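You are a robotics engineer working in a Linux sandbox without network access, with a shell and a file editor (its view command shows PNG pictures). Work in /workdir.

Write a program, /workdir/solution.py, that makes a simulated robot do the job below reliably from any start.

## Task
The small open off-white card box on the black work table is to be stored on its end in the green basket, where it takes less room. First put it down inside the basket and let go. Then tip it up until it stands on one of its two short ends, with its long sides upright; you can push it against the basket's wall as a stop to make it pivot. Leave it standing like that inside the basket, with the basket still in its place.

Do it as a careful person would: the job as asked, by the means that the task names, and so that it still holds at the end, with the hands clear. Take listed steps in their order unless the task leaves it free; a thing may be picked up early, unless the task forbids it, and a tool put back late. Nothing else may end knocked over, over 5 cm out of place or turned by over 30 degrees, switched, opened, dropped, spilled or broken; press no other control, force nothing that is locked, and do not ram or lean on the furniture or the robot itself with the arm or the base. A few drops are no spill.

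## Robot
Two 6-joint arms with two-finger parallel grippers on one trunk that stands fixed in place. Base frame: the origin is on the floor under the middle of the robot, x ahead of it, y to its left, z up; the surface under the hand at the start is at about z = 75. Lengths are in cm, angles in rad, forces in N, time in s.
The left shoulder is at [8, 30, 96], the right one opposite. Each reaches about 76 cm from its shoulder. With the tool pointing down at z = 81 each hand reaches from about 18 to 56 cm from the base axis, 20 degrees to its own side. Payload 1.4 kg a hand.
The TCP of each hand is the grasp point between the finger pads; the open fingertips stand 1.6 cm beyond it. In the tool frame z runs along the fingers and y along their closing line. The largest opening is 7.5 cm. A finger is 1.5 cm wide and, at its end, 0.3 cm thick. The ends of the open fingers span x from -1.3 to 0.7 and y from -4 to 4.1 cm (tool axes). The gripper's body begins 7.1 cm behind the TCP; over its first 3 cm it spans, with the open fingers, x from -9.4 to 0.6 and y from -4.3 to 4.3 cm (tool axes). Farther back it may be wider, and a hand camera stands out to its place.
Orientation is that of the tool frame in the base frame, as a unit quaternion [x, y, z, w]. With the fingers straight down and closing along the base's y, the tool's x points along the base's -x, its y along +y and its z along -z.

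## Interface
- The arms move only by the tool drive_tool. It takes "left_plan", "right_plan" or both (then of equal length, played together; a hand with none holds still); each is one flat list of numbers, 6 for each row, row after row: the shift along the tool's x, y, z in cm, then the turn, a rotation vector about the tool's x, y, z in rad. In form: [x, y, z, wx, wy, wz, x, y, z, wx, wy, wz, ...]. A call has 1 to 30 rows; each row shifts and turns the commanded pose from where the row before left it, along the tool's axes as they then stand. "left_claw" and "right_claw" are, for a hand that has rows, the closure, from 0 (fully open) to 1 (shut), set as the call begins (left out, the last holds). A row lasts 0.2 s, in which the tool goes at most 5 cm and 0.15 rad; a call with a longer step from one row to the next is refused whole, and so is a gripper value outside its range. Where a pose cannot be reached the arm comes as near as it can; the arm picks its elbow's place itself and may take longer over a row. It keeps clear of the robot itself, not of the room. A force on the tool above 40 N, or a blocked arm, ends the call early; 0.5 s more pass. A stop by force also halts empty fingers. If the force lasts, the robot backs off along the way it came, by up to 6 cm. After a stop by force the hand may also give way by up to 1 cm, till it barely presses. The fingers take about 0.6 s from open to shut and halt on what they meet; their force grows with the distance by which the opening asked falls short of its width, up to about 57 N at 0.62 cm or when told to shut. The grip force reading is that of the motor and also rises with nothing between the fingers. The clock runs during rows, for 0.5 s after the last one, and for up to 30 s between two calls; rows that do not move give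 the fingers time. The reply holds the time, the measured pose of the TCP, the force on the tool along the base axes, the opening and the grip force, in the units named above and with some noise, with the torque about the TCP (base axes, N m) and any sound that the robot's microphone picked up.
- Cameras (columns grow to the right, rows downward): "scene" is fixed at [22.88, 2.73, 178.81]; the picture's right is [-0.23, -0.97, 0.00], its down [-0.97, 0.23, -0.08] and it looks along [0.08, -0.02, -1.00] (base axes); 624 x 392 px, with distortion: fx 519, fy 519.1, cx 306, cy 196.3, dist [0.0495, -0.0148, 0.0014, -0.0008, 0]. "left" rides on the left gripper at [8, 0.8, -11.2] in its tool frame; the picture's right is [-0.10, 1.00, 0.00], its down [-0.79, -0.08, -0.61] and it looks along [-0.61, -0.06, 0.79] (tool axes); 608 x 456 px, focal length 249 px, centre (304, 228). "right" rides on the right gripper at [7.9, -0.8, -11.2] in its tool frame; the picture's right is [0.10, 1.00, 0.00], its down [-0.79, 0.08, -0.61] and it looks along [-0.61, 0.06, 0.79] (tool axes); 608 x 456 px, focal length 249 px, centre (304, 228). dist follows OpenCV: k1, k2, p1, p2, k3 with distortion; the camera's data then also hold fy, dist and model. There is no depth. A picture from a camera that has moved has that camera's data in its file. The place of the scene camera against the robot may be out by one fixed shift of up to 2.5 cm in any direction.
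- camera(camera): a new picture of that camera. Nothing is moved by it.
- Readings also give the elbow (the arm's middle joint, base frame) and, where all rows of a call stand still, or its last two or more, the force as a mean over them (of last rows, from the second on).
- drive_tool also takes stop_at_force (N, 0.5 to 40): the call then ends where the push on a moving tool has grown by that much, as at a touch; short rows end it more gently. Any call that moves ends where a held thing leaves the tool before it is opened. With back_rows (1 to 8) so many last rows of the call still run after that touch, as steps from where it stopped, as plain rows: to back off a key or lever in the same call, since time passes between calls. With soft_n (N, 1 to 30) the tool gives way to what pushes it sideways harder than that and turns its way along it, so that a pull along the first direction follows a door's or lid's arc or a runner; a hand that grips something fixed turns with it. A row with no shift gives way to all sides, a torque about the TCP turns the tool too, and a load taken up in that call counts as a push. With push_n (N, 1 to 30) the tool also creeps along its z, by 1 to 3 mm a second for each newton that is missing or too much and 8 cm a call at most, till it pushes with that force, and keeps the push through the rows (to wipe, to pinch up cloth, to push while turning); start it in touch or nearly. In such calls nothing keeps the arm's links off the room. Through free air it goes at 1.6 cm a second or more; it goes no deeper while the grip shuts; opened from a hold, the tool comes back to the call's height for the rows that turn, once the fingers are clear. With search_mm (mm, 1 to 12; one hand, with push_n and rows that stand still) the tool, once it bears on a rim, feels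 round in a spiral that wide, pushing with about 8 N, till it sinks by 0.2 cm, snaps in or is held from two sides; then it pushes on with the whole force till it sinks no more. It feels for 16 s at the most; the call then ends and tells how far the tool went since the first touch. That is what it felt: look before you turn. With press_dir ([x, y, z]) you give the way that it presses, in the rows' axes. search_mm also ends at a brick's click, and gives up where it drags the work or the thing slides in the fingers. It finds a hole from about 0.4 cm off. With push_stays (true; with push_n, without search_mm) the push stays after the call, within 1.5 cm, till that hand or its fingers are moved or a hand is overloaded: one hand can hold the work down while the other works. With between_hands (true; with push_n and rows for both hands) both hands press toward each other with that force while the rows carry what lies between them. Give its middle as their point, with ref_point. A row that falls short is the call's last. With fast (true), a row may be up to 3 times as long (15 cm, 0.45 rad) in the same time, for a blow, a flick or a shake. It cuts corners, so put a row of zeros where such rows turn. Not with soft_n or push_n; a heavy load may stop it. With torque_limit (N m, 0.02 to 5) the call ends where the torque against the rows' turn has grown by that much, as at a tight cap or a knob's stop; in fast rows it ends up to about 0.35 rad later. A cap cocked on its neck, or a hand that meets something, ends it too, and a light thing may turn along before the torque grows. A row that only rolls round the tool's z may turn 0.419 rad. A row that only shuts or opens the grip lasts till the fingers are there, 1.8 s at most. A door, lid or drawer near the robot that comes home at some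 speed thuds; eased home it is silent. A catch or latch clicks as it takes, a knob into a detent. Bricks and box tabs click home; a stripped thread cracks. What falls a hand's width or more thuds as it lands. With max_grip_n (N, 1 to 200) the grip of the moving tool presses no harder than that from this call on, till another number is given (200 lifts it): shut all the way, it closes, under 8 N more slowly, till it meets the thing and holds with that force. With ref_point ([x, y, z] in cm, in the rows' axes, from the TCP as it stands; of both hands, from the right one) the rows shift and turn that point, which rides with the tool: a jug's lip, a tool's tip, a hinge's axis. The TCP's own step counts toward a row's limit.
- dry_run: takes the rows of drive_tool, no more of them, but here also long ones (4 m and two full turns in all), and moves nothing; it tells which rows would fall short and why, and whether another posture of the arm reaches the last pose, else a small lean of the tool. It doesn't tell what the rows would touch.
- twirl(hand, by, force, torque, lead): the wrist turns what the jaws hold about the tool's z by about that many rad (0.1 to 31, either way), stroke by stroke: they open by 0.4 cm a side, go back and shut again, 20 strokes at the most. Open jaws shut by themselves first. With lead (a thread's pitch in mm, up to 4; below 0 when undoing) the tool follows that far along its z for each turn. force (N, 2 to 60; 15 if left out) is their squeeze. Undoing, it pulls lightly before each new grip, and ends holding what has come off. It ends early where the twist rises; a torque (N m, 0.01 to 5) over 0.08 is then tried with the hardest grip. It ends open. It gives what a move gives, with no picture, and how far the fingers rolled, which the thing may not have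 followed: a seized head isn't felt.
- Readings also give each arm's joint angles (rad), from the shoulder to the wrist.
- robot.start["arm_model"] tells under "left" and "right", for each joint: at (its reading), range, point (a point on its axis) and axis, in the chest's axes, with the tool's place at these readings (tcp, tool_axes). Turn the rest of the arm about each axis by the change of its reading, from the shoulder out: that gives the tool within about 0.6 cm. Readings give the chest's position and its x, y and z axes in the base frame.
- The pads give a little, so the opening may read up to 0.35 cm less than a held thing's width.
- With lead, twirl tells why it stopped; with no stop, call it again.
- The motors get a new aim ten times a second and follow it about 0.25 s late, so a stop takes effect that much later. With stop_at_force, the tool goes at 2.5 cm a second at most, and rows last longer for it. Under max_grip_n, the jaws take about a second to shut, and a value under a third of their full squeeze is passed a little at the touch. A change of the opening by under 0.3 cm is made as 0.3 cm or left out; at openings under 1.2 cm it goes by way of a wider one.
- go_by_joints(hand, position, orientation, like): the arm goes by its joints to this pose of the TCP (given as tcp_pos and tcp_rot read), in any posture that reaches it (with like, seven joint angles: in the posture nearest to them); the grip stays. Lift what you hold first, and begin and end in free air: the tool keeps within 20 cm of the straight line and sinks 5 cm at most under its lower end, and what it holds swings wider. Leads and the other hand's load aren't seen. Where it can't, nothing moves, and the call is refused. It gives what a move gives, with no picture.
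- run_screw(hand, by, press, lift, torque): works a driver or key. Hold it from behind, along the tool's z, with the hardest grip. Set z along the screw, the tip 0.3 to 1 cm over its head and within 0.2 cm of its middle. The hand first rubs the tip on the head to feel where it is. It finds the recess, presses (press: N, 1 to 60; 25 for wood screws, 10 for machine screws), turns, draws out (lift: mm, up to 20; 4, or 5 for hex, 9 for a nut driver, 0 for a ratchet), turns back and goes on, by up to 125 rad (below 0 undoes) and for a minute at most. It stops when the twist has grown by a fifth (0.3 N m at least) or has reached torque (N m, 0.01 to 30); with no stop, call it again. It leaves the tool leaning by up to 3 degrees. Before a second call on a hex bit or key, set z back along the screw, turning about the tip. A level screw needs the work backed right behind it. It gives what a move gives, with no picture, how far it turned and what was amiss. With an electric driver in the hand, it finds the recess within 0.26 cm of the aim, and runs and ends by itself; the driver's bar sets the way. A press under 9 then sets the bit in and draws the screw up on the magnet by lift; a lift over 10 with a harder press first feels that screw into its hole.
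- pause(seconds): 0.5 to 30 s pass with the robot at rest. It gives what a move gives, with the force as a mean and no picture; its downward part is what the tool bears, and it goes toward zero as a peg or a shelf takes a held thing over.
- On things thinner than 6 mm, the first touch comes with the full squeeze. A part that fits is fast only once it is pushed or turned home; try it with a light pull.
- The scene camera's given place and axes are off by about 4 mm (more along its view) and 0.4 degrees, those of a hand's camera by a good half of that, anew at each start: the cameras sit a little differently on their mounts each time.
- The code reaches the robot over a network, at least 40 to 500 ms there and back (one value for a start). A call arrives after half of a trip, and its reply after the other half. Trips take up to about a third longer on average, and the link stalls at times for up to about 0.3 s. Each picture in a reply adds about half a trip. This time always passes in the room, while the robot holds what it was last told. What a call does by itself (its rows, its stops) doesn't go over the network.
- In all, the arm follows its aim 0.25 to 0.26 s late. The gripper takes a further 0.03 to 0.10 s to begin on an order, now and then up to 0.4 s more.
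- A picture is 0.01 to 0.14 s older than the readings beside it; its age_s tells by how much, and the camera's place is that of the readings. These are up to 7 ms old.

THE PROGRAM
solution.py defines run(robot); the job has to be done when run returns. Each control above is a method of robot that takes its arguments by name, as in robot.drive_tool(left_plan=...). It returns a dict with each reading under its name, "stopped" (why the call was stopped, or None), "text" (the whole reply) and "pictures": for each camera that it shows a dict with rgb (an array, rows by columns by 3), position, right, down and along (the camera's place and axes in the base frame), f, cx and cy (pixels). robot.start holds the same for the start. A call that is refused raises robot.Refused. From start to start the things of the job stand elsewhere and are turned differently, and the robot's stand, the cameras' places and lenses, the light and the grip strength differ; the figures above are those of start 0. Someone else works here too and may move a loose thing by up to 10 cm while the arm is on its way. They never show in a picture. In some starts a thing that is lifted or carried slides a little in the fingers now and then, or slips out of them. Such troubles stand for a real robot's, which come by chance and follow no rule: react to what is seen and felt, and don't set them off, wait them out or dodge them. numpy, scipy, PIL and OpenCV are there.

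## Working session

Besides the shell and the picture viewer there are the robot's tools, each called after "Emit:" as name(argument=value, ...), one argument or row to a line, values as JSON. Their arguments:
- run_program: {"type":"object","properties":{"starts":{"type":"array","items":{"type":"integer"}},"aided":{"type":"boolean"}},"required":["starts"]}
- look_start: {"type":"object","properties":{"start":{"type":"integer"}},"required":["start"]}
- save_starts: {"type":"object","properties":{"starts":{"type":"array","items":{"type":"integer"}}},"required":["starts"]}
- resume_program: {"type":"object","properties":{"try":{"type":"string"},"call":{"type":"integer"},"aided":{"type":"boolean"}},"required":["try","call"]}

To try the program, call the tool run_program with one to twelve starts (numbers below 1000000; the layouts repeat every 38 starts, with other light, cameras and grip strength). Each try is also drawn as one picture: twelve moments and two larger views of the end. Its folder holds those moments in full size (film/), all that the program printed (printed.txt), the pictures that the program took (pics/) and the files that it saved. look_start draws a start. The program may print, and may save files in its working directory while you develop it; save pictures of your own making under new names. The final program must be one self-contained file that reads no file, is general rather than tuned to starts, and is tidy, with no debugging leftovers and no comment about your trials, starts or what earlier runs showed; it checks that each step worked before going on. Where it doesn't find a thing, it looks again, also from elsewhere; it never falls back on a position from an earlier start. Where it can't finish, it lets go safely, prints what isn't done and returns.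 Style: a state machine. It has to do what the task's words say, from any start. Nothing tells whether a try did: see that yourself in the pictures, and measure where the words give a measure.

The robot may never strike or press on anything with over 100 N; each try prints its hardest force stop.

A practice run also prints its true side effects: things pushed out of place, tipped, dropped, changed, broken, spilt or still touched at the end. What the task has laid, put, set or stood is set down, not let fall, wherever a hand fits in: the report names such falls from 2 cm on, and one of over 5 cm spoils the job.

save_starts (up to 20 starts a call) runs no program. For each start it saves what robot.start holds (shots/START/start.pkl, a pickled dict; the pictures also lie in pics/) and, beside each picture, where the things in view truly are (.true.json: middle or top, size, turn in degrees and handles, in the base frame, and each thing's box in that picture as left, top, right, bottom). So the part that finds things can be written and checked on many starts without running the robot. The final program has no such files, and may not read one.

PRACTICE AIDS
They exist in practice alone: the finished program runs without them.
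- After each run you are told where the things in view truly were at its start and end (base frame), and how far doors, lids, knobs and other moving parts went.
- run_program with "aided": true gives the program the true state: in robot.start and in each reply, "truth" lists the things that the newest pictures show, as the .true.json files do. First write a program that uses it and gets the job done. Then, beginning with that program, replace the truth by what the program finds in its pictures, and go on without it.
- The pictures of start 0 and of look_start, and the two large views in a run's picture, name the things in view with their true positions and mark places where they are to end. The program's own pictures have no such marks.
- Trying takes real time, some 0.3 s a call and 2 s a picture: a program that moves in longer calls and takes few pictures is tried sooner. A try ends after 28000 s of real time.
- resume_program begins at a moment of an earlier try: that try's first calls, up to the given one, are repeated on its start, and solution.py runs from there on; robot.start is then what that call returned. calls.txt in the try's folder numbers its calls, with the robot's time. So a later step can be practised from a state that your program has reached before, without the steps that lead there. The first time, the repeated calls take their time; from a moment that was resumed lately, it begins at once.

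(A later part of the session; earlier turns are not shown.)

```bash
cd /workdir; cat build.sh; wc -l src/*.py; cat src/a_base.py
```

```text
#!/bin/bash
cd /workdir
if [ "$1" = final ]; then cat src/[a-d]_*.py > solution.py; else cat src/[a-d]_*.py src/z_debug.py > solution.py; fi
python3 -c "import ast;ast.parse(open('solution.py').read())"
  315 src/a_base.py
  231 src/b_vision.py
  131 src/c_plan.py
  327 src/d_job.py
   65 src/z_debug.py
 1069 total
"""Stores the open card box on its end in the green basket.

One hand pinches a wall of the box, sets it down in the basket and lets go. Then a fingertip bears on
the rim of one of its short ends and rolls it over that end's lower edge until it stands.
Lengths are in cm and angles in rad; a pose is a 4 x 4 matrix, or an array of them.
"""
from collections import namedtuple
from itertools import product

import cv2
import numpy as np
from scipy.ndimage import gaussian_filter1d, minimum_filter1d
from scipy.spatial.transform import Rotation

TABLE_Z = 75.0
BOX_W, BOX_L, BOX_H, CARD = 6.5, 8.5, 3.5, 0.28
BASKET_W, BASKET_L, BASKET_H, RIM = 13.2, 28.8, 6.0, 0.42
FLOOR_W, FLOOR_L, FLOOR_H = 9.5, 25.0, 0.4

FULL_OPENING, PINCH_OPENING, NARROW_OPENING, EMPTY_OPENING = 7.5, 3.8, 1.5, 0.1
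FINGERTIP = np.array([-0.3, 0.0, 1.6])
GRIP_FORCE = 14.0
HOVER, CLEAR_Z = 9.0, TABLE_Z + 11.5
MOST_LAG = 5.0

UP, FLAT = np.array([0.0, 0.0, 1.0]), np.array([1.0, 1.0, 0.0])
DOWNWARD = np.diag([-1.0, 1.0, -1.0])


# ---------------------------------------------------------------- geometry

def norm(vectors):
    return np.linalg.norm(vectors, axis=-1)


def unit(vectors):
    return np.asarray(vectors, float) / norm(vectors)[..., None]


def turn(vectors):
    vectors = np.array(vectors, float)
    return Rotation.from_rotvec(vectors.reshape(-1, 3)).as_matrix().reshape(vectors.shape + (3,))


def rotation_vector(R):
    return Rotation.from_matrix(R.reshape(-1, 3, 3)).as_rotvec().reshape(R.shape[:-1])


def pose(position=(0, 0, 0), rotation=np.eye(3)):
    T = np.zeros(np.broadcast_shapes(np.shape(position)[:-1], np.shape(rotation)[:-2]) + (4, 4))
    T[..., :3, :3], T[..., :3, 3], T[..., 3, 3] = rotation, position, 1
    return T


def flat_pose(x=0.0, y=0.0, z=0.0, yaw=0.0):
    return pose((x, y, z), turn((0, 0, yaw)))


def tilted(about_x=0.0, about_y=0.0):
    return pose(rotation=turn((about_x, 0, 0)) @ turn((0, about_y, 0)))


def raised(T, height):
    return pose(UP * height) @ T


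def inverse(T):
    return np.linalg.inv(T)


def apply(T, points):
    shift = T[:3, 3] if T.ndim == 2 else T[..., None, :3, 3]
    return np.asarray(points, float) @ T[..., :3, :3].swapaxes(-1, -2) + shift


def wrap(angle, period=2 * np.pi):
    return (angle + period / 2) % period - period / 2


def yaw_of(T):
    return np.arctan2(T[1, 0], T[0, 0])


def signed_angle(a, b, axis):
    return np.arctan2(np.cross(a, b) @ axis, np.sum(a * b, axis=-1) - (a @ axis) * (b @ axis))


def agree(A, B, distance, angle):
    """Whether two flat poses of a thing that looks the same after a half turn are that close."""
    return norm(A[:2, 3] - B[:2, 3]) < distance and abs(wrap(yaw_of(A) - yaw_of(B), np.pi)) < angle


def rectangle(width, length, z):
    return np.array([(x * width / 2, y * length / 2, z) for x, y in ((1, 1), (-1, 1), (-1, -1), (1, -1))])


def hand_balls(opening):
    """Balls (x, y, z, radius) that stand for the fingers, the body and the camera, in the tool frame."""
    balls = [(x, side * (opening / 2 + radius), z, radius) for side in (-1, 1)
             for z, back, radius in ((1.4, -0.9, 0.2), (0.2, -1.5, 0.35), (-1.2, -2.4, 0.55),
                                     (-3.0, -3.6, 0.85), (-5.2, -5.2, 1.2))
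             for x in (0.5 - radius, back)]
    balls += [(x, y, -8.6, 1.7) for x in (-8.0, -4.4, -0.8) for y in (-2.9, 0.0, 2.9)]
    balls += [(-4.3, 0, -12.5, 3.8), (-4.3, 0, -17.0, 4.6), (3.0, 0, -11.5, 1.4), (5.5, 0, -11.5, 1.4),
              (8.5, 0, -11.8, 2.4)]
    return np.array(balls)


# ---------------------------------------------------------------- arms

class Kinematics:
    """Closed-form inverse of an arm: base yaw, three parallel pitch joints, wrist yaw and roll."""

    def __init__(self, model, chest):
        real = norm(model["axis"]) > 0.5
        self.at, self.range = np.array(model["at"])[real], np.array(model["range"])[real]
        self.point = p = apply(chest, np.array(model["point"])[real])
        self.axis = a = unit(np.array(model["axis"])[real] @ chest[:3, :3].T)
        axes = Rotation.from_matrix(np.array(model["tool_axes"]).T).as_matrix()
        self.tool = chest @ pose(model["tcp"], axes)
        self.wrist = p[5] + a[5] * ((p[4] - p[5]) @ a[5])
        self.upper, self.fore = norm(p[2] - p[1]), norm(p[3] - p[2])

    def solve(self, T):
        """Room left to the arm's nearest limit (below 0: out of reach); its elbow, wrist and wrist motor."""
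        p, a = self.point, self.axis

        def about(joint, angle):
            return turn(angle[..., None] * a[joint])

        def rotate(R, vectors):
            return (R @ vectors[..., None])[..., 0]

        change = T @ inverse(self.tool)
        wrist = rotate(change[..., :3, :3], self.wrist) + change[..., :3, 3] - p[0]
        bearing = signed_angle(np.cross(a[1], UP), wrist, a[0])
        back = about(0, -bearing)
        change = back @ change[..., :3, :3]
        roll_axis = rotate(change, a[5])
        straight = unit(np.cross(a[1], a[4]))
        straight *= np.sign(straight @ a[5])
        side = np.cross(a[4], straight)
        pitch = signed_angle(straight, roll_axis, a[1])
        sway = np.arcsin(np.clip(roll_axis @ side, -1, 1)) - np.arcsin(a[5] @ side)
        rolled = (about(1, pitch) @ about(4, sway)).swapaxes(-1, -2) @ change
        roll = signed_angle(side, rotate(rolled, side), a[5])
        span = p[0] + rotate(back, wrist) + rotate(about(1, pitch), p[3] - self.wrist) - p[1]
        length = norm(span)
        cosine = (length ** 2 + self.upper ** 2 - self.fore ** 2) / (2 * length * self.upper)
        upper = rotate(about(1, -np.arccos(np.clip(cosine, -1, 1))), unit(span) * self.upper)
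        lift = signed_angle(p[2] - p[1], upper, a[1])
        bend = signed_angle(p[3] - p[2], span - upper, a[1])
        joints = self.at + wrap(np.stack([bearing, lift, bend - lift, pitch - bend, sway, roll], axis=-1))
        joints[..., 5] = wrap(joints[..., 5])
        room = np.minimum(joints - self.range[:, 0], self.range[:, 1] - joints).min(axis=-1)
        room = np.minimum(room, 5.0 * (0.99 - length / (self.upper + self.fore)))
        motor = span + rotate(about(1, pitch), p[4] + 0.6 * (p[4] - self.wrist) - p[3])
        return room, [p[0] + rotate(about(0, bearing), p[1] - p[0] + v) for v in (upper, span, motor)]

    def room(self, T):
        return self.solve(T)[0]

    def balls(self, T, opening):
        """Centres and radii of balls that stand for the whole arm with its tool at T."""
        elbow, wrist, motor = self.solve(T)[1]
        hand = hand_balls(opening)
        links = [motor] + [elbow + f * (wrist - elbow) for f in np.linspace(0, 1, 6)]
        links += [elbow + f * (self.point[1] - elbow) for f in np.linspace(0.2, 1, 5)]
        centres = np.concatenate([apply(T, hand[:, :3]), np.stack(links, axis=-2)], axis=-2)
        return centres, np.r_[hand[:, 3], np.full(len(links), 4.5)]

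    def bearing(self, position):
        return np.arctan2(position[1] - self.point[0, 1], position[0] - self.point[0, 0])

    def sweep(self, start, end, shares):
        """Poses between two others, round the shoulder and without winding up the wrist."""
        ends = []
        for T in (start, end):
            bearing = self.bearing(T[:3, 3])
            twist = rotation_vector(turn(-UP * bearing) @ T[:3, :3] @ DOWNWARD.T)
            ends.append(np.r_[bearing, norm(T[:2, 3] - self.point[0, :2]), T[2, 3], twist])
        v = ends[0] + shares[:, None] * (ends[1] - ends[0])
        x, y = self.point[0, :2, None] + v[:, 1] * np.array([np.cos(v[:, 0]), np.sin(v[:, 0])])
        return pose(np.column_stack([x, y, v[:, 2]]), turn(v[:, :1] * UP) @ turn(v[:, 3:]) @ DOWNWARD)


class Setback(Exception):
    """A step did not work as it should; the job goes on from a fresh look."""


class Arm:
    """One arm. Its moves take true poses and allow for the error that its camera has shown."""

    def __init__(self, robot, name):
        self.robot, self.name = robot, name
        start = robot.start
        chest = pose(start["chest position"], np.array(start["chest axes"]).T)
        self.kinematics = Kinematics(start["arm_model"][name], chest)
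        self.take(start)
        self.aim = self.read
        self.error = np.zeros(3)
        self.held = self.partner = None
        shoulder = self.kinematics.point[0]
        self.side = np.sign(shoulder[1])
        self.home = flat_pose(*shoulder[:2], TABLE_Z + 26, 0.75 * self.side) @ pose((24, 0, 0), DOWNWARD)

    def take(self, reply):
        self.read = pose(reply[self.name + "_tcp_pos"], Rotation.from_quat(reply[self.name + "_tcp_rot"]).as_matrix())
        self.opening = reply[self.name + "_opening"]

    @property
    def tool(self):
        return pose(self.read[:3, 3] + UP * self.error[2], turn(self.error * FLAT) @ self.read[:3, :3])

    @property
    def lag(self):
        return self.read[:3, 3] - self.aim[:3, 3]

    def as_read(self, T):
        return pose(T[:3, 3] - UP * self.error[2], turn(-self.error * FLAT) @ T[:3, :3])

    def drive(self, aims, opening=None):
        for first in range(0, len(aims), 30):
            part = aims[first:first + 30]
            steps = inverse(np.concatenate([self.aim[None], part[:-1]])) @ part
            rows = np.column_stack([steps[:, :3, 3], rotation_vector(steps[:, :3, :3])])
            call = {self.name + "_plan": rows.ravel().tolist(), "max_grip_n": GRIP_FORCE}
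            if opening is not None:
                call[self.name + "_claw"] = 1 - opening / FULL_OPENING
            reply = self.robot.drive_tool(**call)
            self.take(reply)
            self.partner.take(reply)
            self.aim = part[-1]
            if reply["stopped"] or norm(self.lag) > MOST_LAG:
                self.aim = self.read
                raise Setback(f"the {self.name} arm was stopped: {reply['stopped'] or 'it fell short'}")

    def line(self, aim, step):
        shift = aim[:3, 3] - self.aim[:3, 3]
        twist = rotation_vector(self.aim[:3, :3].T @ aim[:3, :3])
        count = int(max(norm(shift) / step, norm(twist) / 0.06)) + 1
        shares = np.arange(1, count + 1)[:, None] / count
        self.drive(pose(self.aim[:3, 3] + shares * shift, self.aim[:3, :3] @ turn(shares * twist)))

    def move(self, T, step=1.0):
        self.line(self.as_read(T), step)

    def shift(self, vector, step=1.0):
        self.line(pose(vector) @ self.aim, step)

    def centre_over(self, T):
        """Goes to T in free air and takes out what the soft joints leave undone sideways."""
        self.move(T)
        for _ in range(2):
            miss = T[:3, 3] - self.tool[:3, 3]
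            if norm(miss) > 3.0:
                raise Setback(f"the {self.name} hand did not get to its place")
            if norm(miss[:2]) > 0.25:
                self.shift(miss * FLAT)

    def descend(self, T):
        """Goes down to about T and in line with it; returns the lag that friction gives a free descent."""
        self.shift(T[:3, 3] - self.tool[:3, 3], step=0.7)
        free_lag = self.lag[2]
        if free_lag > 2.0:
            raise Setback(f"the {self.name} hand met something on its way down")
        self.shift((T[:3, 3] - self.tool[:3, 3]) * FLAT - 0.3 * UP)
        return np.clip(max(free_lag, self.lag[2]), 0.2, 1.1)

    def lower(self, T):
        """Goes down to T, which should be free to reach."""
        self.shift(T[:3, 3] - self.tool[:3, 3], step=0.7)
        miss = T[:3, 3] - self.tool[:3, 3]
        if miss[2] < -1.5:
            raise Setback(f"the {self.name} hand met something on its way down")
        if norm(miss) > 0.2:
            self.shift(miss)

    def travel(self, T, opening=None):
        """A long move above everything on the table, eased at both ends."""
        self.error = np.zeros(3)
        fine = self.kinematics.sweep(self.aim, T, np.linspace(0, 1, 41))
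        steps = inverse(fine[:-1]) @ fine[1:]
        pace = 4.0 if self.held is None else 2.5
        count = int(60 * max(norm(steps[:, :3, 3]).max() / pace, norm(rotation_vector(steps[:, :3, :3])).max() / 0.14)) + 1
        shares = np.arange(1, count + 1) / count
        self.drive(self.kinematics.sweep(self.aim, T, shares ** 2 * (3 - 2 * shares)), opening)

    def grip(self, opening):
        self.drive(np.array([self.aim] * 7), opening)

    def check_hold(self):
        if self.opening < EMPTY_OPENING:
            raise Setback("the box is not in the fingers")

    def lift_clear(self):
        """Goes straight up until the fingertips are above everything."""
        if self.aim[2, 3] < CLEAR_Z:
            self.shift(UP * (CLEAR_Z + 0.5 - self.aim[2, 3]))

    def overlook(self, x, y):
        """A pose high over the table from which the hand's camera sees this place."""
        shoulder = self.kinematics.point[0, :2]
        distance = norm(shoulder - (x, y))
        return (flat_pose(*shoulder, TABLE_Z + 19, self.kinematics.bearing((x, y)))
                @ pose((np.clip(distance + 2, 24, 44), 0, 0)) @ tilted(about_y=-np.clip(0.02 * (distance - 34), 0, 0.55))
                @ pose(rotation=DOWNWARD))

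    def parked(self):
        return norm(self.aim[:3, 3] - self.home[:3, 3]) < 1

    def park(self):
        if not self.parked():
            self.lift_clear()
            self.travel(self.home)
```

```bash
cd /workdir; cat src/b_vision.py
```

```text
# ---------------------------------------------------------------- vision

# A shape shows the outline of one of its bodies, each a list of convex parts; the mouth is an inner edge.
Shape = namedtuple("Shape", "size bodies mouth colour")
Fit = namedtuple("Fit", "shape T error knowledge support seen doubt hollow miss")


def rim_points(bend=0.4):
    corners = rectangle(BASKET_W - 2 * (RIM + bend), BASKET_L - 2 * (RIM + bend), 0)
    return np.array([(x + np.sign(x) * (bend + RIM * np.cos(b)) * np.cos(a),
                      y + np.sign(y) * (bend + RIM * np.cos(b)) * np.sin(a), BASKET_H + RIM * (np.sin(b) - 1))
                     for (x, y, _), a, b in product(corners, np.linspace(0, np.pi / 2, 4), np.linspace(-1.6, 2.4, 16))])


def frustum(foot, top, height):
    return np.vstack([rectangle(*top, height), rectangle(*foot, 0)])


def box_shape(length, height, mouth=None):
    """Shaded walls merge with the ground and lit ones with the top, so both outlines are tried."""
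    block = frustum((BOX_W, length), (BOX_W, length), height)
    return Shape((BOX_W, length, height), ([block], [block[:4]]), mouth, "pale")


BASKET_WALLS = frustum((10.3, 25.3), (12.3, 27.6), BASKET_H - RIM)
BASKET = Shape((BASKET_W, BASKET_L, BASKET_H), ([rim_points(), BASKET_WALLS], [rim_points()]), None, "green")
LYING = box_shape(BOX_L, BOX_H, mouth=rectangle(BOX_W - 2 * CARD, BOX_L - 2 * CARD, BOX_H))
STANDING = box_shape(BOX_H, BOX_L)

# Mixes of red, green and blue that fall from a thing to its background.
EDGE_MIXES = {"green": np.array([(-0.6, 1.2, 0.0)]), "pale": np.array([(0.3, 0.4, 0.0), (1.3, -1.0, 0.0)])}


def sample(image, pixels):
    pixels = pixels.astype(np.float32)
    return cv2.remap(image, pixels[..., 0], pixels[..., 1], cv2.INTER_LINEAR, borderValue=0)


def within(corners, pixels):
    """Which pixels lie inside a convex polygon."""
    runs, offsets = corners - np.roll(corners, 1, axis=0), pixels[:, None] - corners
    sides = runs[:, 0] * offsets[..., 1] - runs[:, 1] * offsets[..., 0]
    return np.all(sides >= 0, axis=1) | np.all(sides <= 0, axis=1)


class View:
    """One picture. Its error is the tilt (about x and y) and the rise that the camera's read pose lacks."""

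    def __init__(self, picture, arm=None):
        self.focal = np.array([picture["f"], picture.get("fy", picture["f"])])
        self.centre = np.array([picture["cx"], picture["cy"]]) - 0.5
        rgb = np.asarray(picture["rgb"], np.float32) / 255
        self.valid = np.ones(rgb.shape[:2], np.float32)
        if picture.get("dist") is not None:
            K = np.array([[self.focal[0], 0, self.centre[0]], [0, self.focal[1], self.centre[1]], [0, 0, 1]])
            rgb, self.valid = (cv2.undistort(a, K, np.array(picture["dist"], float)) for a in (rgb, self.valid))
        self.rgb = cv2.GaussianBlur(rgb, (0, 0), 0.6)
        red, green, blue = cv2.split(self.rgb + 0.03)
        greenness = (green - red) / (green + red)
        leafy = np.minimum(greenness, 0.08 + 2 * (green - blue) / (green + blue))
        self.likeness = {"green": 5 * np.clip(leafy, -0.03, 0.17),
                         "pale": np.log(red + green + blue) - 8 * np.clip(greenness - 0.05, 0, 0.13)}
        self.possible = {"green": np.clip(leafy / 0.04 - 0.5, 0, 1), "pale": np.clip(3.5 - greenness / 0.04, 0, 1)}

        self.camera = pose(picture["position"], np.column_stack([picture[k] for k in ("right", "down", "along")]))
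        self.close = arm is not None
        self.hinge = (self.camera if arm is None else arm.read)[:3, 3]
        self.error = np.zeros(3) if arm is None else arm.error
        self.knowledge = np.diag(np.array([0.005, 0.005, 1.5] if arm is None else [0.06, 0.06, 0.6]) ** -2.0)
        if arm is not None:
            self.hide_own_hand(arm)

    def correction(self, error):
        R = turn(error * FLAT)
        return pose(self.hinge - R @ self.hinge + UP * error[2], R)

    def project(self, points, error=None):
        local = apply(inverse(self.correction(self.error if error is None else error) @ self.camera), points)
        return local[..., :2] / np.maximum(local[..., 2:], 0.5) * self.focal + self.centre

    def hide(self, points, margin=4):
        hull = cv2.convexHull(np.clip(self.project(points), -5000, 5000).astype(np.int32))
        cv2.fillConvexPoly(self.valid, hull, 0)
        cv2.polylines(self.valid, [hull], True, 0, 2 * margin)

    def hide_own_hand(self, arm):
        self.hide(apply(arm.read, list(product((-9.4, 0.9), (-5.0, 5.0), (-6.4, -9.5)))))
        for side in (-1, 1):
            finger = np.array([*product((-1.0, 0.6), (0, 0.3), [FINGERTIP[2]]), *product((-6, 0.7), (0, 2.5), (-5, -7))])
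            self.hide(apply(arm.read, (finger + (0, arm.opening / 2, 0)) * (1, side, 1)))
        if arm.held is not None:
            self.hide(apply(arm.read @ arm.held, LYING.bodies[0][0]), margin=10)

    def hide_arm(self, arm):
        centres, radii = arm.kinematics.balls(arm.read, arm.opening)
        depths = apply(inverse(self.camera), centres)[:, 2]
        for pixel, depth, radius in zip(self.project(centres), depths, radii + 1.0):
            if depth > 1.5 * radius:
                cv2.circle(self.valid, (int(pixel[0]), int(pixel[1])), int(self.focal[0] * radius / depth), 0, -1)

    def hide_near_walls(self, basket):
        foot = apply(basket, rectangle(FLOOR_W, FLOOR_L, 0))
        rim = apply(basket, rectangle(BASKET_W - 4 * RIM, BASKET_L - 4 * RIM, BASKET_H - RIM / 2))
        for i in range(4):
            if np.cross(foot[i] - foot[i - 1], rim[i] - foot[i]) @ (self.camera[:3, 3] - foot[i]) > 0:
                self.hide([foot[i - 1], foot[i], rim[i], rim[i - 1]], margin=1)

    def search(self, shape, centre, radius, yaws):
        """Rough poses of the shape within a radius of a point, the likeliest first."""
        width, length, height = shape.size
        cell, insets, gaps = (0.5, (0.5, 1.0), (0.5, 1.5)) if shape is BASKET else (0.25, (0.15,), (0.75,))
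        ticks = np.arange(-int((radius + length / 2 + 2) / cell), (radius + length / 2 + 2) / cell) * cell
        grid = np.dstack(np.meshgrid(ticks, ticks, [0.0]))
        found = []
        for yaw in yaws:
            frame = flat_pose(*centre, yaw)
            pixels = [self.project(apply(frame, grid + UP * z)) for z in (height, 0)]
            top, foot = (sample(self.likeness[shape.colour], p) for p in pixels)
            top_seen, foot_seen = (sample(self.valid, p) > 0.99 for p in pixels)
            outside = np.where(foot_seen, np.minimum(top, foot), top)
            inside = top if shape is BASKET else cv2.dilate(top, np.ones((2, 2), np.uint8))
            sides = []
            for (axis, across, along), sign in product(((1, width, length), (0, length, width)), (-1, 1)):
                run = int(along * 0.4 / cell) * 2 + 1
                window = (1, run) if axis == 1 else (run, 1)
                steps = weights = 0
                for inset, gap in zip(insets, gaps):
                    near, far = (-sign * int(round(d / cell)) for d in (across / 2 - inset, across / 2 + gap))
                    weight = np.float32(np.roll(top_seen, near, axis) & np.roll(top_seen, far, axis)) / len(gaps)
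                    steps += weight * np.clip(np.roll(inside, near, axis) - np.roll(outside, far, axis), -0.5, 1)
                    weights += weight
                sides.append((cv2.blur(steps, window) + 0.045) / (cv2.blur(weights, window) + 0.3))
            score = np.where(norm(grid) <= radius, np.mean(sides, axis=0) + 0.5 * np.min(sides, axis=0), -1)
            for _ in range(2):
                best = np.unravel_index(np.argmax(score), score.shape)
                found.append((score[best], frame @ pose(grid[best])))
                score[norm(grid - grid[best]) < 2.5] = -1
        poses = []
        for score, T in sorted(found, key=lambda f: -f[0]):
            if score > 0.25 and not any(agree(T, other, 2.0, 0.3) for other in poses):
                poses.append(T)
        return poses

    def outline(self, body, mouth, T, error):
        """Points on the shape's edges, the picture's normals that lead off it, and which are its silhouette."""
        hulls = [part[cv2.convexHull(np.float32(self.project(apply(T, part), error)), returnPoints=False).ravel()]
                 for part in body]
        loops = [(hull, 1) for hull in hulls] + ([] if mouth is None else [(mouth, -1)])
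        points, normals, owners = [np.zeros((0, 3))], [np.zeros((0, 2))], []
        for owner, (loop, sense) in enumerate(loops):
            corners = self.project(apply(T, loop), error)
            for i in range(len(loop)):
                run = corners[i] - corners[i - 1]
                count = min(int(norm(run) / 4), 50)
                if count >= 2:
                    normal = unit((run[1], -run[0]))
                    normal *= sense * np.sign(normal @ (corners[i] - corners.mean(axis=0)))
                    points.append(np.linspace(loop[i - 1], loop[i], count + 2)[1:-1])
                    normals.append(np.tile(normal, (count, 1)))
                    owners += [owner] * count
        points, normals, owners = np.vstack(points), np.vstack(normals), np.array(owners, int)
        outer, shown = owners < len(hulls), np.ones(len(points), bool)
        for owner, hull in enumerate(hulls):
            covered = within(self.project(apply(T, hull), error), self.project(apply(T, points), error))
            shown &= ~(covered & outer & (owners != owner))
        return points[shown], normals[shown], outer[shown]

    def edges(self, shape, pixels, normals, reach):
        """Seeks an edge within reach of each pixel: its offset, its strength and whether it could be seen."""
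        blur = max(0.5, reach / 7)
        pitch = blur / 1.5
        offsets = np.arange(-int(reach / pitch) - 5, int(reach / pitch) + 6) * pitch
        lines = pixels[:, None] + offsets[:, None] * normals[:, None]
        mixes = sample(self.rgb, lines) @ EDGE_MIXES[shape.colour].T
        fall = (-4.5 * gaussian_filter1d(mixes, 1.5, axis=1, order=1)).max(axis=2)
        clear = minimum_filter1d(sample(self.valid, lines), 7, axis=1) > 0.99
        fall *= clear * sample(self.possible[shape.colour], lines - (blur + 0.7) * normals[:, None])
        pick = 5 + np.argmax((fall * (1 - 0.5 * (offsets / reach) ** 2))[:, 5:-5], axis=1)
        before, strength, after = (fall[np.arange(len(pick)), pick + i] for i in (-1, 0, 1))
        between = np.clip((before - after) / np.minimum(2 * (before - 2 * strength + after), -1e-6), -1, 1)
        return offsets[pick] + pitch * between, strength, clear[:, len(offsets) // 2]

    def fit(self, shape, body, T):
        """Moves the shape over its ground, and the camera within its error, until the edges match."""
        error = self.error
        scale = self.focal[0] / norm(T[:3, 3] - self.camera[:3, 3])
        for span in (2.4, 1.8, 1.2, 0.9, 0.6, 0.4, 0.3, 0.2, 0.2)[0 if shape is BASKET else 2:]:
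            reach = max(span * scale, 2.5)
            points, normals, outer = self.outline(body, shape.mouth, T, error)
            if len(points) < 12:
                return None
            pixels = self.project(apply(T, points), error)
            offsets, strength, seen = self.edges(shape, pixels, normals, reach)
            trust = seen * np.clip(strength / 0.08, 0, 1) ** 2 * np.where(outer, 1, 0.3 * (span < 0.5))
            if trust.sum() < 8:
                return None
            nudged = [self.project(apply(T @ flat_pose(d[0], d[1], 0, d[2]), points), error + d[3:])
                      for d in np.eye(6) * 1e-4]
            slopes = np.sum((nudged - pixels) * normals, axis=2).T / 1e-4
            step = np.zeros(6)
            for width in (0.8, 0.5, 0.35, 0.35):
                weights = trust / (1 + ((offsets - slopes @ step) / (width * reach)) ** 2) ** 2 / (1 + 0.5 * reach) ** 2
                system = slopes.T @ (slopes * weights[:, None]) + np.diag([0.2, 0.2, 5, 0, 0, 0])
                system[3:, 3:] += self.knowledge
                pull = np.r_[0, 0, 0, self.knowledge @ (self.error - error)]
                step = np.linalg.solve(system, slopes.T @ (weights * offsets) + pull)
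            T, error = T @ flat_pose(step[0], step[1], 0, step[2]), error + step[3:]
        misses = np.where(strength > 0.025, np.minimum(np.abs(offsets - slopes @ step), 1.3), 1.3)
        matched = seen & (misses < 1.3)
        spread = np.linalg.inv(system)
        return Fit(shape, T, error, np.linalg.inv(spread[3:, 3:]),
                   support=(matched & outer).sum() / max((seen & outer).sum(), 15),
                   seen=(seen & outer).sum() / outer.sum(),
                   doubt=np.sqrt(np.diag(np.linalg.inv(system[:3, :3]))[:2].max()),
                   hollow=(matched & ~outer).sum() / max((seen & ~outer).sum(), 10),
                   miss=misses[seen & outer].sum() / max((seen & outer).sum(), 1))

    def best_fit(self, shape, guesses, support=0.6, hollow=0.0, doubt=0.3):
        """The best of the fits that begin at the guesses, or None if the picture bears none of them out."""
        fits = [self.fit(shape, body, T) for body in shape.bodies for T in guesses]
        return max((f for f in fits if f and f.support > support and f.seen > 0.25 and f.doubt < doubt
                    and f.hollow >= hollow), key=merit, default=None)

    def accept(self, fit):
        self.error, self.knowledge = fit.error, fit.knowledge


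def merit(fit):
    return fit.support + 0.3 * fit.seen + 0.4 * fit.hollow - 0.3 * fit.miss
```

```bash
cd /workdir; cat src/c_plan.py
```

```text
# ---------------------------------------------------------------- planning

Transfer = namedtuple("Transfer", "cost arm grip goal in_basket")
Tipping = namedtuple("Tipping", "cost arm end finger")

# Places (y, z) of the fingertip in the frame of the end on which the box is to stand.
OVER_RIM, ON_RIM = (CARD / 2, BOX_H + 7), (CARD / 2, BOX_H)
ROLLED, RETREATED, RISEN = (-BOX_H, CARD), (-BOX_H - 3.2, 2.0), (-BOX_H - 3.7, BOX_L + 3.5)


def pinches():
    """Tool poses that pinch a wall of the box, in its frame, and their costs."""
    poses, costs = [], []
    for wall, flip, tilt, slide in product(range(4), (0, np.pi), np.radians(np.arange(-40, 41, 10)), (0, -0.9)):
        middle = flat_pose(yaw=wall * np.pi / 2) @ flat_pose(y=((BOX_L, BOX_W)[wall % 2] - CARD) / 2, yaw=flip)
        poses.append(middle @ pose((slide, 0, 1.3), DOWNWARD) @ tilted(about_y=tilt) @ pose(-FINGERTIP))
        costs.append((tilt / 0.3) ** 2 + 0.3 * abs(slide) + 0.3 * (wall % 2))
    poses = np.array(poses)
    return poses, costs + tightness(wall_clearance(poses, PINCH_OPENING, BOX_W, BOX_L, BOX_H - 0.2, 0, 0.2), 0.6)


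def fingers():
    """Tool poses with the lower fingertip at the origin and the hand's flat side to +y, and their costs."""
    poses, costs = [], []
    for lean, twist in product(np.radians((-20, -10, 10, 20)), np.radians((-20, -10, 0, 10, 20))):
        tip = FINGERTIP + (0, np.sign(lean) * (NARROW_OPENING / 2 + 0.1), 0)
        poses.append(tilted(0.07, lean) @ flat_pose(yaw=twist - np.pi / 2) @ pose(rotation=DOWNWARD) @ pose(-tip))
        costs.append((lean / 0.3) ** 2 + (twist / 0.25) ** 2)
    return np.array(poses), np.array(costs)


def wall_clearance(tools, opening, width, length, height, flare, thickness):
    """How near the hand comes to the walls of a tray; the tool poses are in the tray's frame."""
    balls = hand_balls(opening)
    x, y, z = np.moveaxis(apply(tools, balls[:, :3]), -1, 0)
    out = np.maximum(np.abs(x) - width / 2, np.abs(y) - length / 2)
    share = np.clip((out * flare + z * height) / (flare ** 2 + height ** 2), 0, 1)
    return (np.hypot(out - share * flare, z - share * height) - balls[:, 3]).min(axis=-1) - thickness


def basket_clearance(basket, tools, opening):
    flare = (BASKET_W - FLOOR_W) / 2 - RIM
    return wall_clearance(inverse(basket) @ tools, opening, FLOOR_W, FLOOR_L, BASKET_H - RIM, flare, RIM)


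def tightness(room, wanted):
    """A cost that grows as the room falls short of what is wanted; without any room it is infinite."""
    return np.where(room > 0, 6 * np.clip(1 - room / wanted, 0, 1) ** 2, np.inf)


def stance_cost(arm, tools, opening, basket, hover=HOVER):
    """The cost of coming straight down to these tool poses, by reach and by room."""
    reach = np.minimum(arm.kinematics.room(tools), arm.kinematics.room(raised(tools, hover)))
    body = hand_balls(opening)[-14:]
    over_table = (apply(tools, body[:, :3])[..., 2] - body[:, 3]).min(axis=-1) - TABLE_Z
    return (tightness(reach - 0.03, 0.3) + tightness(basket_clearance(basket, tools, opening), 1.2)
            + tightness(over_table - 1.5, 3.5))


def end_frame(box, end):
    """Frame at the lower edge of a short end (0 or 1) of the lying box, with y leading into the box."""
    return box @ flat_pose(yaw=end * np.pi) @ flat_pose(y=-BOX_L / 2)


def plan_tipping(arms, basket, box):
    """The best way to tip the box where it lies in the basket, or None."""
    poses, costs = fingers()
    path = pose([(0, y, z) for y, z in (OVER_RIM, ON_RIM, ROLLED, RETREATED, RISEN)])
    options = []
    for arm, end in product(arms, (0, 1)):
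        frame = end_frame(box, end)
        foot = apply(inverse(basket) @ frame @ flat_pose(y=-BOX_H / 2), rectangle(BOX_W, BOX_H, 0))
        floor_room = np.min((FLOOR_W / 2, FLOOR_L / 2) - np.abs(foot[:, :2]))
        stance = stance_cost(arm, (frame @ path)[:, None] @ poses, NARROW_OPENING, basket, hover=0).max(axis=0)
        total = costs + stance + tightness(floor_room, 0.6)
        options.append(Tipping(total.min(), arm, end, poses[np.argmin(total)]))
    return cheapest(options)


def cheapest(options):
    return min((o for o in options if o and np.isfinite(o.cost)), key=lambda o: o.cost, default=None)


def berths(arms, basket):
    """Poses for the box in the basket from which it can be tipped, and their costs."""
    poses, costs = [], []
    for along in (-6, -4, -2, 0, 2, 4, 6):
        tipping = plan_tipping(arms, basket, basket @ flat_pose(0, along, FLOOR_H))
        for flip in (0, np.pi):
            poses.append(basket @ flat_pose(0, along, FLOOR_H, flip))
            costs.append(tipping.cost + 0.1 * abs(along) if tipping else np.inf)
    return np.array(poses), np.array(costs)


def plan_transfer(arms, basket, free_spots, grips, pick_costs):
    """The best next move of the box: into the basket, or first to a free spot where it is better reached."""
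    all_grips, grip_costs = pinches()
    goals, goal_costs = berths(arms, basket)

    def into_basket(arm, grips):
        return goal_costs[:, None] + stance_cost(arm, goals[:, None] @ grips, NARROW_OPENING, basket)

    def best(arm, costs, targets, in_basket):
        target, grip = np.unravel_index(np.argmin(costs), costs.shape)
        return Transfer(costs.min(), arm, grips[grip], targets[target], in_basket)

    direct = cheapest(best(arm, pick + into_basket(arm, grips), goals, True) for arm, pick in pick_costs.items())
    spots = np.array([flat_pose(x, y, TABLE_Z, yaw) for x, y in free_spots for yaw in np.arange(8) * np.pi / 4
                      if np.any(np.abs(apply(inverse(basket), (x, y, 0))[:2]) > (BASKET_W / 2 + 7, BASKET_L / 2 + 7))])
    if not len(spots) or direct and direct.cost < goal_costs.min() + 5:
        return direct

    def on_table(arm, grips):
        return stance_cost(arm, spots[:, None] @ grips, PINCH_OPENING, basket)

    onward = np.min([grip_costs + on_table(arm, all_grips) + into_basket(arm, all_grips).min(axis=0)
                     for arm in arms], axis=(0, 2))
    return cheapest([direct] + [best(arm, 4 + pick + on_table(arm, grips) + onward[:, None], spots, False)
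                                for arm, pick in pick_costs.items()])


def plan_pick(arms, basket, box, free_spots):
    grips, costs = pinches()
    return plan_transfer(arms, basket, free_spots, grips,
                         {arm: costs + stance_cost(arm, box @ grips, PINCH_OPENING, basket) for arm in arms})


def plan_put(arms, basket, transfer, free_spots):
    return plan_transfer(arms, basket, free_spots, transfer.grip[None], {transfer.arm: 0.0})
```

```bash
cd /workdir; cat src/d_job.py; cat src/z_debug.py
```

```text
# ---------------------------------------------------------------- the job

WORK_MIDDLE, WORK_RADIUS = (40.0, 0.0, TABLE_Z), 46.0
ALL_YAWS = np.radians(np.arange(0, 180, 7.5))
NEAR_YAWS = np.radians(np.arange(-15, 16, 5))
MOST_SETBACKS, MOST_STEPS = 4, 120
PRELOAD = 0.8


def like(T, earlier):
    """Of the two poses a half turn apart that mean the same, the one nearer to an earlier pose."""
    if earlier is not None and np.cos(yaw_of(T) - yaw_of(earlier)) < 0:
        return T @ flat_pose(yaw=np.pi)
    return T


class Job:
    """A state machine: each state is a method that returns the next state, or None at the end."""

    def __init__(self, robot):
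        self.robot = robot
        self.arms = [Arm(robot, "left"), Arm(robot, "right")]
        self.arms[0].partner, self.arms[1].partner = self.arms[::-1]
        self.basket = self.box = self.posture = None
        self.free_spots = []
        self.transfer = self.tipping = None
        self.put_down = False

    def run(self):
        state, setbacks = self.survey, 0
        for _ in range(MOST_STEPS):
            try:
                state = state()
            except (Setback, self.robot.Refused) as trouble:
                print(f"{state.__name__}: {trouble}")
                setbacks += 1
                state = self.recover
            if state is None:
                return
            if setbacks > MOST_SETBACKS:
                break
        self.give_up()

    # -------- seeing

    def view(self, arm=None):
        camera = "scene" if arm is None else arm.name
        view = View(self.robot.camera(camera=camera)["pictures"][camera], arm)
        for other in self.arms:
            if other is not arm:
                view.hide_arm(other)
        return view

    def in_basket(self, T):
        return self.basket is not None and np.all(
            np.abs(apply(inverse(self.basket), T[:3, 3])[:2]) < (FLOOR_W / 2, FLOOR_L / 2))

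    def near_basket(self):
        return norm(self.box[:2, 3] - self.basket[:2, 3]) < BASKET_L / 2 + BOX_L

    def grounded(self, T):
        return flat_pose(*T[:2, 3], TABLE_Z + FLOOR_H * self.in_basket(T), yaw_of(T))

    def see_basket(self, view, centre=None, radius=None):
        """Finds the basket near its last place, or else anywhere within a radius of a point."""
        if centre is None:
            guesses = [self.basket] + view.search(BASKET, self.basket[:3, 3], 6, yaw_of(self.basket) + NEAR_YAWS)[:2]
        else:
            guesses = view.search(BASKET, centre, radius, ALL_YAWS)[:4]
        fit = view.best_fit(BASKET, guesses, support=0.7)
        if fit is None:
            return False
        view.accept(fit)
        view.hide_near_walls(fit.T)
        self.basket = like(fit.T, self.basket)
        return True

    def see_box(self, view, centre, radius):
        """Finds the box within a radius of a point, lying open side up or standing in the basket."""
        guesses = [self.grounded(T) for T in view.search(LYING, centre, radius, ALL_YAWS)[:5]]
        fits = [view.best_fit(LYING, guesses, hollow=0.38)]
        if self.put_down and view.close:
            guesses = [self.grounded(T) for T in view.search(STANDING, centre, radius, ALL_YAWS)[:3]]
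            fits.append(view.best_fit(STANDING, list(filter(self.in_basket, guesses)), support=0.75))
        fit = max(filter(None, fits), key=merit, default=None)
        if fit is None:
            return False
        view.accept(fit)
        self.box, self.posture = like(fit.T, self.box), fit.shape
        return True

    def see_basket_sides(self, view):
        """Finds the basket in a picture that may show only its long sides."""
        guesses = [self.basket @ flat_pose(x) for x in (-1.5, 0, 1.5)]
        fit = view.best_fit(BASKET, guesses, support=0.8, doubt=np.inf)
        if fit is None:
            return False
        self.basket = fit.T @ flat_pose(y=(inverse(fit.T) @ self.basket)[1, 3])
        return True

    def look(self, arm, with_basket=False):
        """Finds the box near its last place with a hand's camera, after the basket if that is wanted."""
        view = self.view(arm)
        if with_basket:
            self.see_basket(view)
        if not self.see_box(view, self.box[:3, 3], 12):
            raise Setback("the box is not where it was")
        arm.error = view.error
        return view

    def see_free_spots(self, view):
        """Notes where the table is bare: evenly coloured like the table round the box."""
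        angles = np.linspace(0, 2 * np.pi, 40)
        ring = np.column_stack([np.cos(angles), np.sin(angles), 0 * angles])
        disc = np.linspace(0.5, 7.5, 15)[:, None, None] * ring
        table = np.median(sample(view.rgb, view.project(self.box[:3, 3] + 8 * ring[None]))[0], axis=0)
        self.free_spots = []
        for x, y in product(range(28, 49, 4), range(-16, 25, 4)):
            pixels = view.project(disc + (x, y, TABLE_Z))
            contrast = np.log((sample(view.rgb, pixels) + 0.05) / (table + 0.05))
            if sample(view.valid, pixels).min() > 0.99 and np.abs(contrast).max() < 0.45:
                self.free_spots.append((x, y))

    # -------- states

    def survey(self):
        for arm in self.arms:
            arm.park()
        view = self.view()
        if self.see_basket(view, WORK_MIDDLE, WORK_RADIUS) and self.see_box(view, WORK_MIDDLE, WORK_RADIUS):
            self.see_free_spots(view)
            return self.plan
        return self.scan

    def scan(self):
        """Looks with the hands' cameras where the things were last, and then all over the table."""
        places = [T[:2, 3] for T in (self.box, self.basket) if T is not None]
        places += [(35, 5), (50, 10), (50, 30), (35, 30), (35, -5), (50, -10), (50, -30), (35, -30)]
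        basket_seen = box_seen = False
        for x, y in places:
            arm = min(self.arms, key=lambda a: norm(a.kinematics.point[0, :2] - (x, y)))
            arm.partner.park()
            arm.travel(arm.overlook(x, y))
            view = self.view(arm)
            basket_seen |= self.see_basket(view, (x, y, TABLE_Z), 20)
            box_seen |= self.see_box(view, (x, y, TABLE_Z), 20)
            if basket_seen and box_seen:
                return self.plan
        raise Setback("the basket was not found" if box_seen else "the box was not found")

    def plan(self):
        if self.posture is STANDING:
            return self.finish
        self.put_down = self.put_down and self.in_basket(self.box)
        tipping = plan_tipping(self.arms, self.basket, self.box) if self.put_down else None
        self.transfer = plan_pick(self.arms, self.basket, self.box, self.free_spots)
        if tipping and (self.transfer is None or tipping.cost < self.transfer.cost + 5):
            self.tipping = tipping
            return self.go_over_box
        if self.transfer is None:
            raise Setback("the hands cannot bring the box to a place where they can tip it")
        return self.approach

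    def approach(self):
        arm, expected = self.transfer.arm, self.box
        arm.partner.park()
        arm.lift_clear()
        arm.travel(raised(self.box @ self.transfer.grip, HOVER), PINCH_OPENING)
        self.look(arm, with_basket=self.near_basket())
        return self.pinch if self.posture is LYING and agree(self.box, expected, 3.5, 0.25) else self.plan

    def pinch(self):
        arm, grip, expected = self.transfer.arm, self.transfer.grip, self.box
        arm.move(raised(self.box @ grip, 5.0))
        self.look(arm, with_basket=self.near_basket())
        if not agree(self.box, expected, 2.0, 0.15):
            arm.shift(UP * (HOVER - 4.0))
            return self.plan
        arm.centre_over(raised(self.box @ grip, 3.5))
        arm.lower(self.box @ grip)
        arm.grip(0)
        if not EMPTY_OPENING < arm.opening < 3 * CARD:
            raise Setback("the fingers did not close on a wall of the box")
        arm.held = inverse(grip)
        self.put_down = False
        arm.shift(UP * (HOVER + 0.8))
        arm.check_hold()
        return self.carry

    def carry(self):
        arm, goal, expected = self.transfer.arm, self.transfer.goal, self.basket
        arm.travel(raised(goal @ self.transfer.grip, HOVER + 0.5))
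        arm.check_hold()
        if self.transfer.in_basket:
            view = self.view(arm)
            basket_seen = self.see_basket(view)
            if not basket_seen and not self.see_basket(self.view(), WORK_MIDDLE, WORK_RADIUS):
                raise Setback("the basket is not where it was")
            if not agree(self.basket, expected, 3.5, 0.2):
                return self.redirect
            arm.error = view.error
            self.transfer = self.transfer._replace(goal=self.basket @ inverse(expected) @ goal)
        return self.set_down

    def redirect(self):
        """Chooses a new place for the box in hand, as the basket has been moved."""
        transfer = plan_put(self.arms, self.basket, self.transfer, self.free_spots)
        if transfer is None:
            raise Setback("the basket has been moved out of reach")
        self.transfer = transfer
        return self.carry

    def set_down(self):
        arm = self.transfer.arm
        self.release(arm, self.transfer.goal)
        self.box, self.put_down = self.transfer.goal, self.transfer.in_basket
        return self.plan

    def release(self, arm, goal):
        """Lowers the held box until it rests at the goal, lets go and rises."""
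        tool = goal @ inverse(arm.held)
        arm.centre_over(raised(tool, BASKET_H + 1))
        free_lag = arm.descend(raised(tool, 1.8))
        while arm.lag[2] < free_lag + 0.45 and arm.tool[2, 3] > tool[2, 3] - 0.8:
            arm.shift(-0.4 * UP, step=0.3)
        arm.check_hold()
        if arm.tool[2, 3] > tool[2, 3] + 1.8:
            raise Setback("the box came down on something")
        arm.grip(NARROW_OPENING)
        arm.held = None
        arm.shift(UP * (HOVER + 2))

    def fingertip(self, y, z):
        """The tool's pose for a place of the tipping fingertip."""
        return end_frame(self.box, self.tipping.end) @ pose((0, y, z)) @ self.tipping.finger

    def go_over_box(self):
        """Brings the tipping hand over the box and checks that the box lies in the basket as planned."""
        arm, expected, planned = self.tipping.arm, self.box, inverse(self.basket) @ self.box
        arm.partner.park()
        arm.lift_clear()
        arm.travel(self.fingertip(*OVER_RIM), NARROW_OPENING)
        view = self.look(arm)
        if self.posture is not LYING or not agree(self.box, expected, 6.0, 0.35):
            raise Setback("the box is not where it was put")
        self.basket = self.box @ inverse(planned)
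        if not self.see_basket_sides(view):
            raise Setback("the basket is not round the box")
        return self.aim_at_rim if agree(inverse(self.basket) @ self.box, planned, 0.7, 0.09) else self.plan

    def aim_at_rim(self):
        """Brings one fingertip just above the middle of the rim of the chosen end."""
        arm, expected = self.tipping.arm, self.box
        arm.move(raised(self.fingertip(*ON_RIM), 3.0))
        self.look(arm)
        if self.posture is not LYING or not agree(self.box, expected, 1.5, 0.15):
            raise Setback("the box has been moved")
        arm.centre_over(raised(self.fingertip(*ON_RIM), 2.2))
        return self.tip_up

    def tip_up(self):
        """Bears on the rim and follows it: forward while it carries the fingertip, down while it yields."""
        arm, frame = self.tipping.arm, end_frame(self.box, self.tipping.end)

        def place():
            return (inverse(frame) @ arm.tool @ inverse(self.tipping.finger))[1:3, 3]

        def step(y, z):
            arm.shift(frame[:3, :3] @ (0, y, z), step=0.35)
            return arm.lag[2]

        bearing_lag = arm.descend(raised(self.fingertip(*ON_RIM), 0.7)) + PRELOAD
        lag = arm.lag[2]
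        rolling = False
        for _ in range(20):
            y, z = place()
            rolling |= lag > bearing_lag or y < -0.8
            if y < ROLLED[0] + 0.2 or not rolling and z < BOX_H - 1.2:
                break
            lag = step(-0.5, 0) if lag > bearing_lag else step(-0.2 * rolling, -0.6)
        arm.shift(arm.lag + 1.2 * UP, step=0.5)
        y, z = place()
        if rolling:
            step(RETREATED[0] - ROLLED[0], 0.3)
        step(RISEN[0] - RETREATED[0], RISEN[1] - z)
        self.box = frame @ flat_pose(y=y + BOX_H / 2)
        return self.check

    def check(self):
        self.look(self.tipping.arm)
        if self.posture is not STANDING:
            raise Setback("the box has not come to stand")
        return self.finish

    def finish(self):
        for arm in self.arms:
            arm.park()
        print("Done: the box stands on its end in the basket.")

    def recover(self):
        """Puts a held box back where it was taken, and frees both hands."""
        for arm in self.arms:
            if arm.held is not None and arm.opening > EMPTY_OPENING:
                arm.lift_clear()
                arm.travel(raised(self.box @ inverse(arm.held), HOVER))
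                self.release(arm, self.box)
            elif EMPTY_OPENING < arm.opening < 1:
                arm.grip(NARROW_OPENING)
            arm.held = None
            arm.lift_clear()
        return self.survey

    def give_up(self):
        try:
            self.recover()
            for arm in self.arms:
                arm.park()
        except (Setback, self.robot.Refused) as trouble:
            print(f"give_up: {trouble}")
        print("Not done: the box is in the basket but does not stand on its end." if self.put_down
              else "Not done: the box has not been put into the basket, nor stood on its end.")


def run(robot):
    Job(robot).run()


# ======== DEBUG
import pickle as _pk, functools as _ft, traceback as _tb
np.set_printoptions(precision=2, suppress=True, linewidth=200)
_LOG=[]; _TXT=[]; _TR={}; _J=[None]
def _say(*a): _TXT.append(' '.join(str(x) for x in a))
class _Spy:
    def __init__(s,r): s.r=r; s.start=r.start; s.Refused=r.Refused; s.n=0; s.note(r.start)
    def note(s,d):
        for t in d.get('truth',[]):
            if 'centre' in t and t['name'] in('small white box','green basket'): _TR[t['name'][:5]]=t
    def __getattr__(s,k):
        def f(**kw):
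            d=getattr(s.r,k)(**kw); s.n+=1; s.note(d); s.last=d
            if k=='camera':
                c=kw['camera']; j=_J[0]
                _LOG.append(dict(n=s.n,state=j.now,cam=c,pic=d['pictures'][c],truth=dict(_TR),box=j.box,basket=j.basket,put_down=j.put_down,arms={a.name:(a.read,a.opening,a.held) for a in j.arms}))
                _say('  pic',len(_LOG)-1,c,_true())
            return d
        return f
def _true():
    b,k=_TR.get('small'),_TR.get('green')
    return '' if not b or not k else f"TRUE box {b['centre']} {b['yaw']} t{b['tilt']} bk {k['centre']} {k['yaw']} t{k['tilt']}"
def _p(T): return None if T is None else '(%.1f %.1f %.1f y%.0f)'%(*T[:3,3],np.degrees(yaw_of(T)))
def _wrap_state(name):
    f=getattr(Job,name)
    @_ft.wraps(f)
    def g(self):
        self.now=name; _say(f'[{self.robot.n}]',name,'box',_p(self.box),'bk',_p(self.basket)); _SEQ.append(name[:4])
        try: return f(self)
        except Exception as e: _say('  !!',repr(e)); _SEQ.append('!'); raise
    setattr(Job,name,g)
_SEQ=[]
for _n in 'survey scan plan approach pinch carry redirect set_down go_over_box aim_at_rim tip_up check finish recover'.split(): _wrap_state(_n)
_bf=View.best_fit
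def _best(self,shape,guesses,**kw):
    f=_bf(self,shape,guesses,**kw)
    nm='basket' if shape is BASKET else 'lying' if shape is LYING else 'standing'
    _say('    fit',nm,None if f is None else _p(f.T)+' sup %.2f seen %.2f dbt %.2f hol %.2f miss %.2f err %s'%(f.support,f.seen,f.doubt,f.hollow,f.miss,np.r_[np.degrees(f.error[:2]),f.error[2]]))
    return f
View.best_fit=_best
_dr=Arm.drive
def _drive(self,aims,opening=None):
    try: _dr(self,aims,opening)
    finally: _note(self,aims)
def _note(self,aims):
    j=_J[0]; b,k=_TR.get('small'),_TR.get('green')
    if j.now=='tip_up':
        W=inverse(end_frame(j.box,j.tipping.end)); t=(W@self.tool@inverse(j.tipping.finger))[:3,3]
        x='tip %s lag %s F%.0f'%(t,W[:3,:3]@(self.read[:3,3]-aims[-1][:3,3]),j.robot.last[self.name+'_wrist_force'][2])
        if b and k:
            c=apply(W,b['centre']); th=np.radians(b['tilt']); K=apply(W,k['centre']); e=c[1]-3.97*np.cos(th)-1.75*np.sin(th)
            if getattr(j,'_W',None) is None or not np.allclose(j._W,W): j._W,j._K,j._e=W,K,e-0.28
            x+=' t%s edge-tip %.2f x%.1f y%.0f bk %s y%.0f'%(b['tilt'],e-j._e-t[1],c[0],b['yaw'],(K-j._K)[:2],k['yaw'])
        _say('   ',self.name[0],len(aims),x); return
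    _say('   ',self.name[0],len(aims),'at',self.read[:3,3],'lag',self.read[:3,3]-aims[-1][:3,3],'op',self.opening)
Arm.drive=_drive
def run(robot):
    r=_Spy(robot); j=Job(r); _J[0]=j; j.now='init'
    try: j.run()
    except Exception: _tb.print_exc(); _say(_tb.format_exc())
    finally:
        open('trace.txt','w').write('\n'.join(_TXT)+'\n'); _pk.dump(dict(log=_LOG,start={k:v for k,v in robot.start.items() if k!='pictures'}),open('log.pkl','wb'))
        print(' '.join(_SEQ))
```

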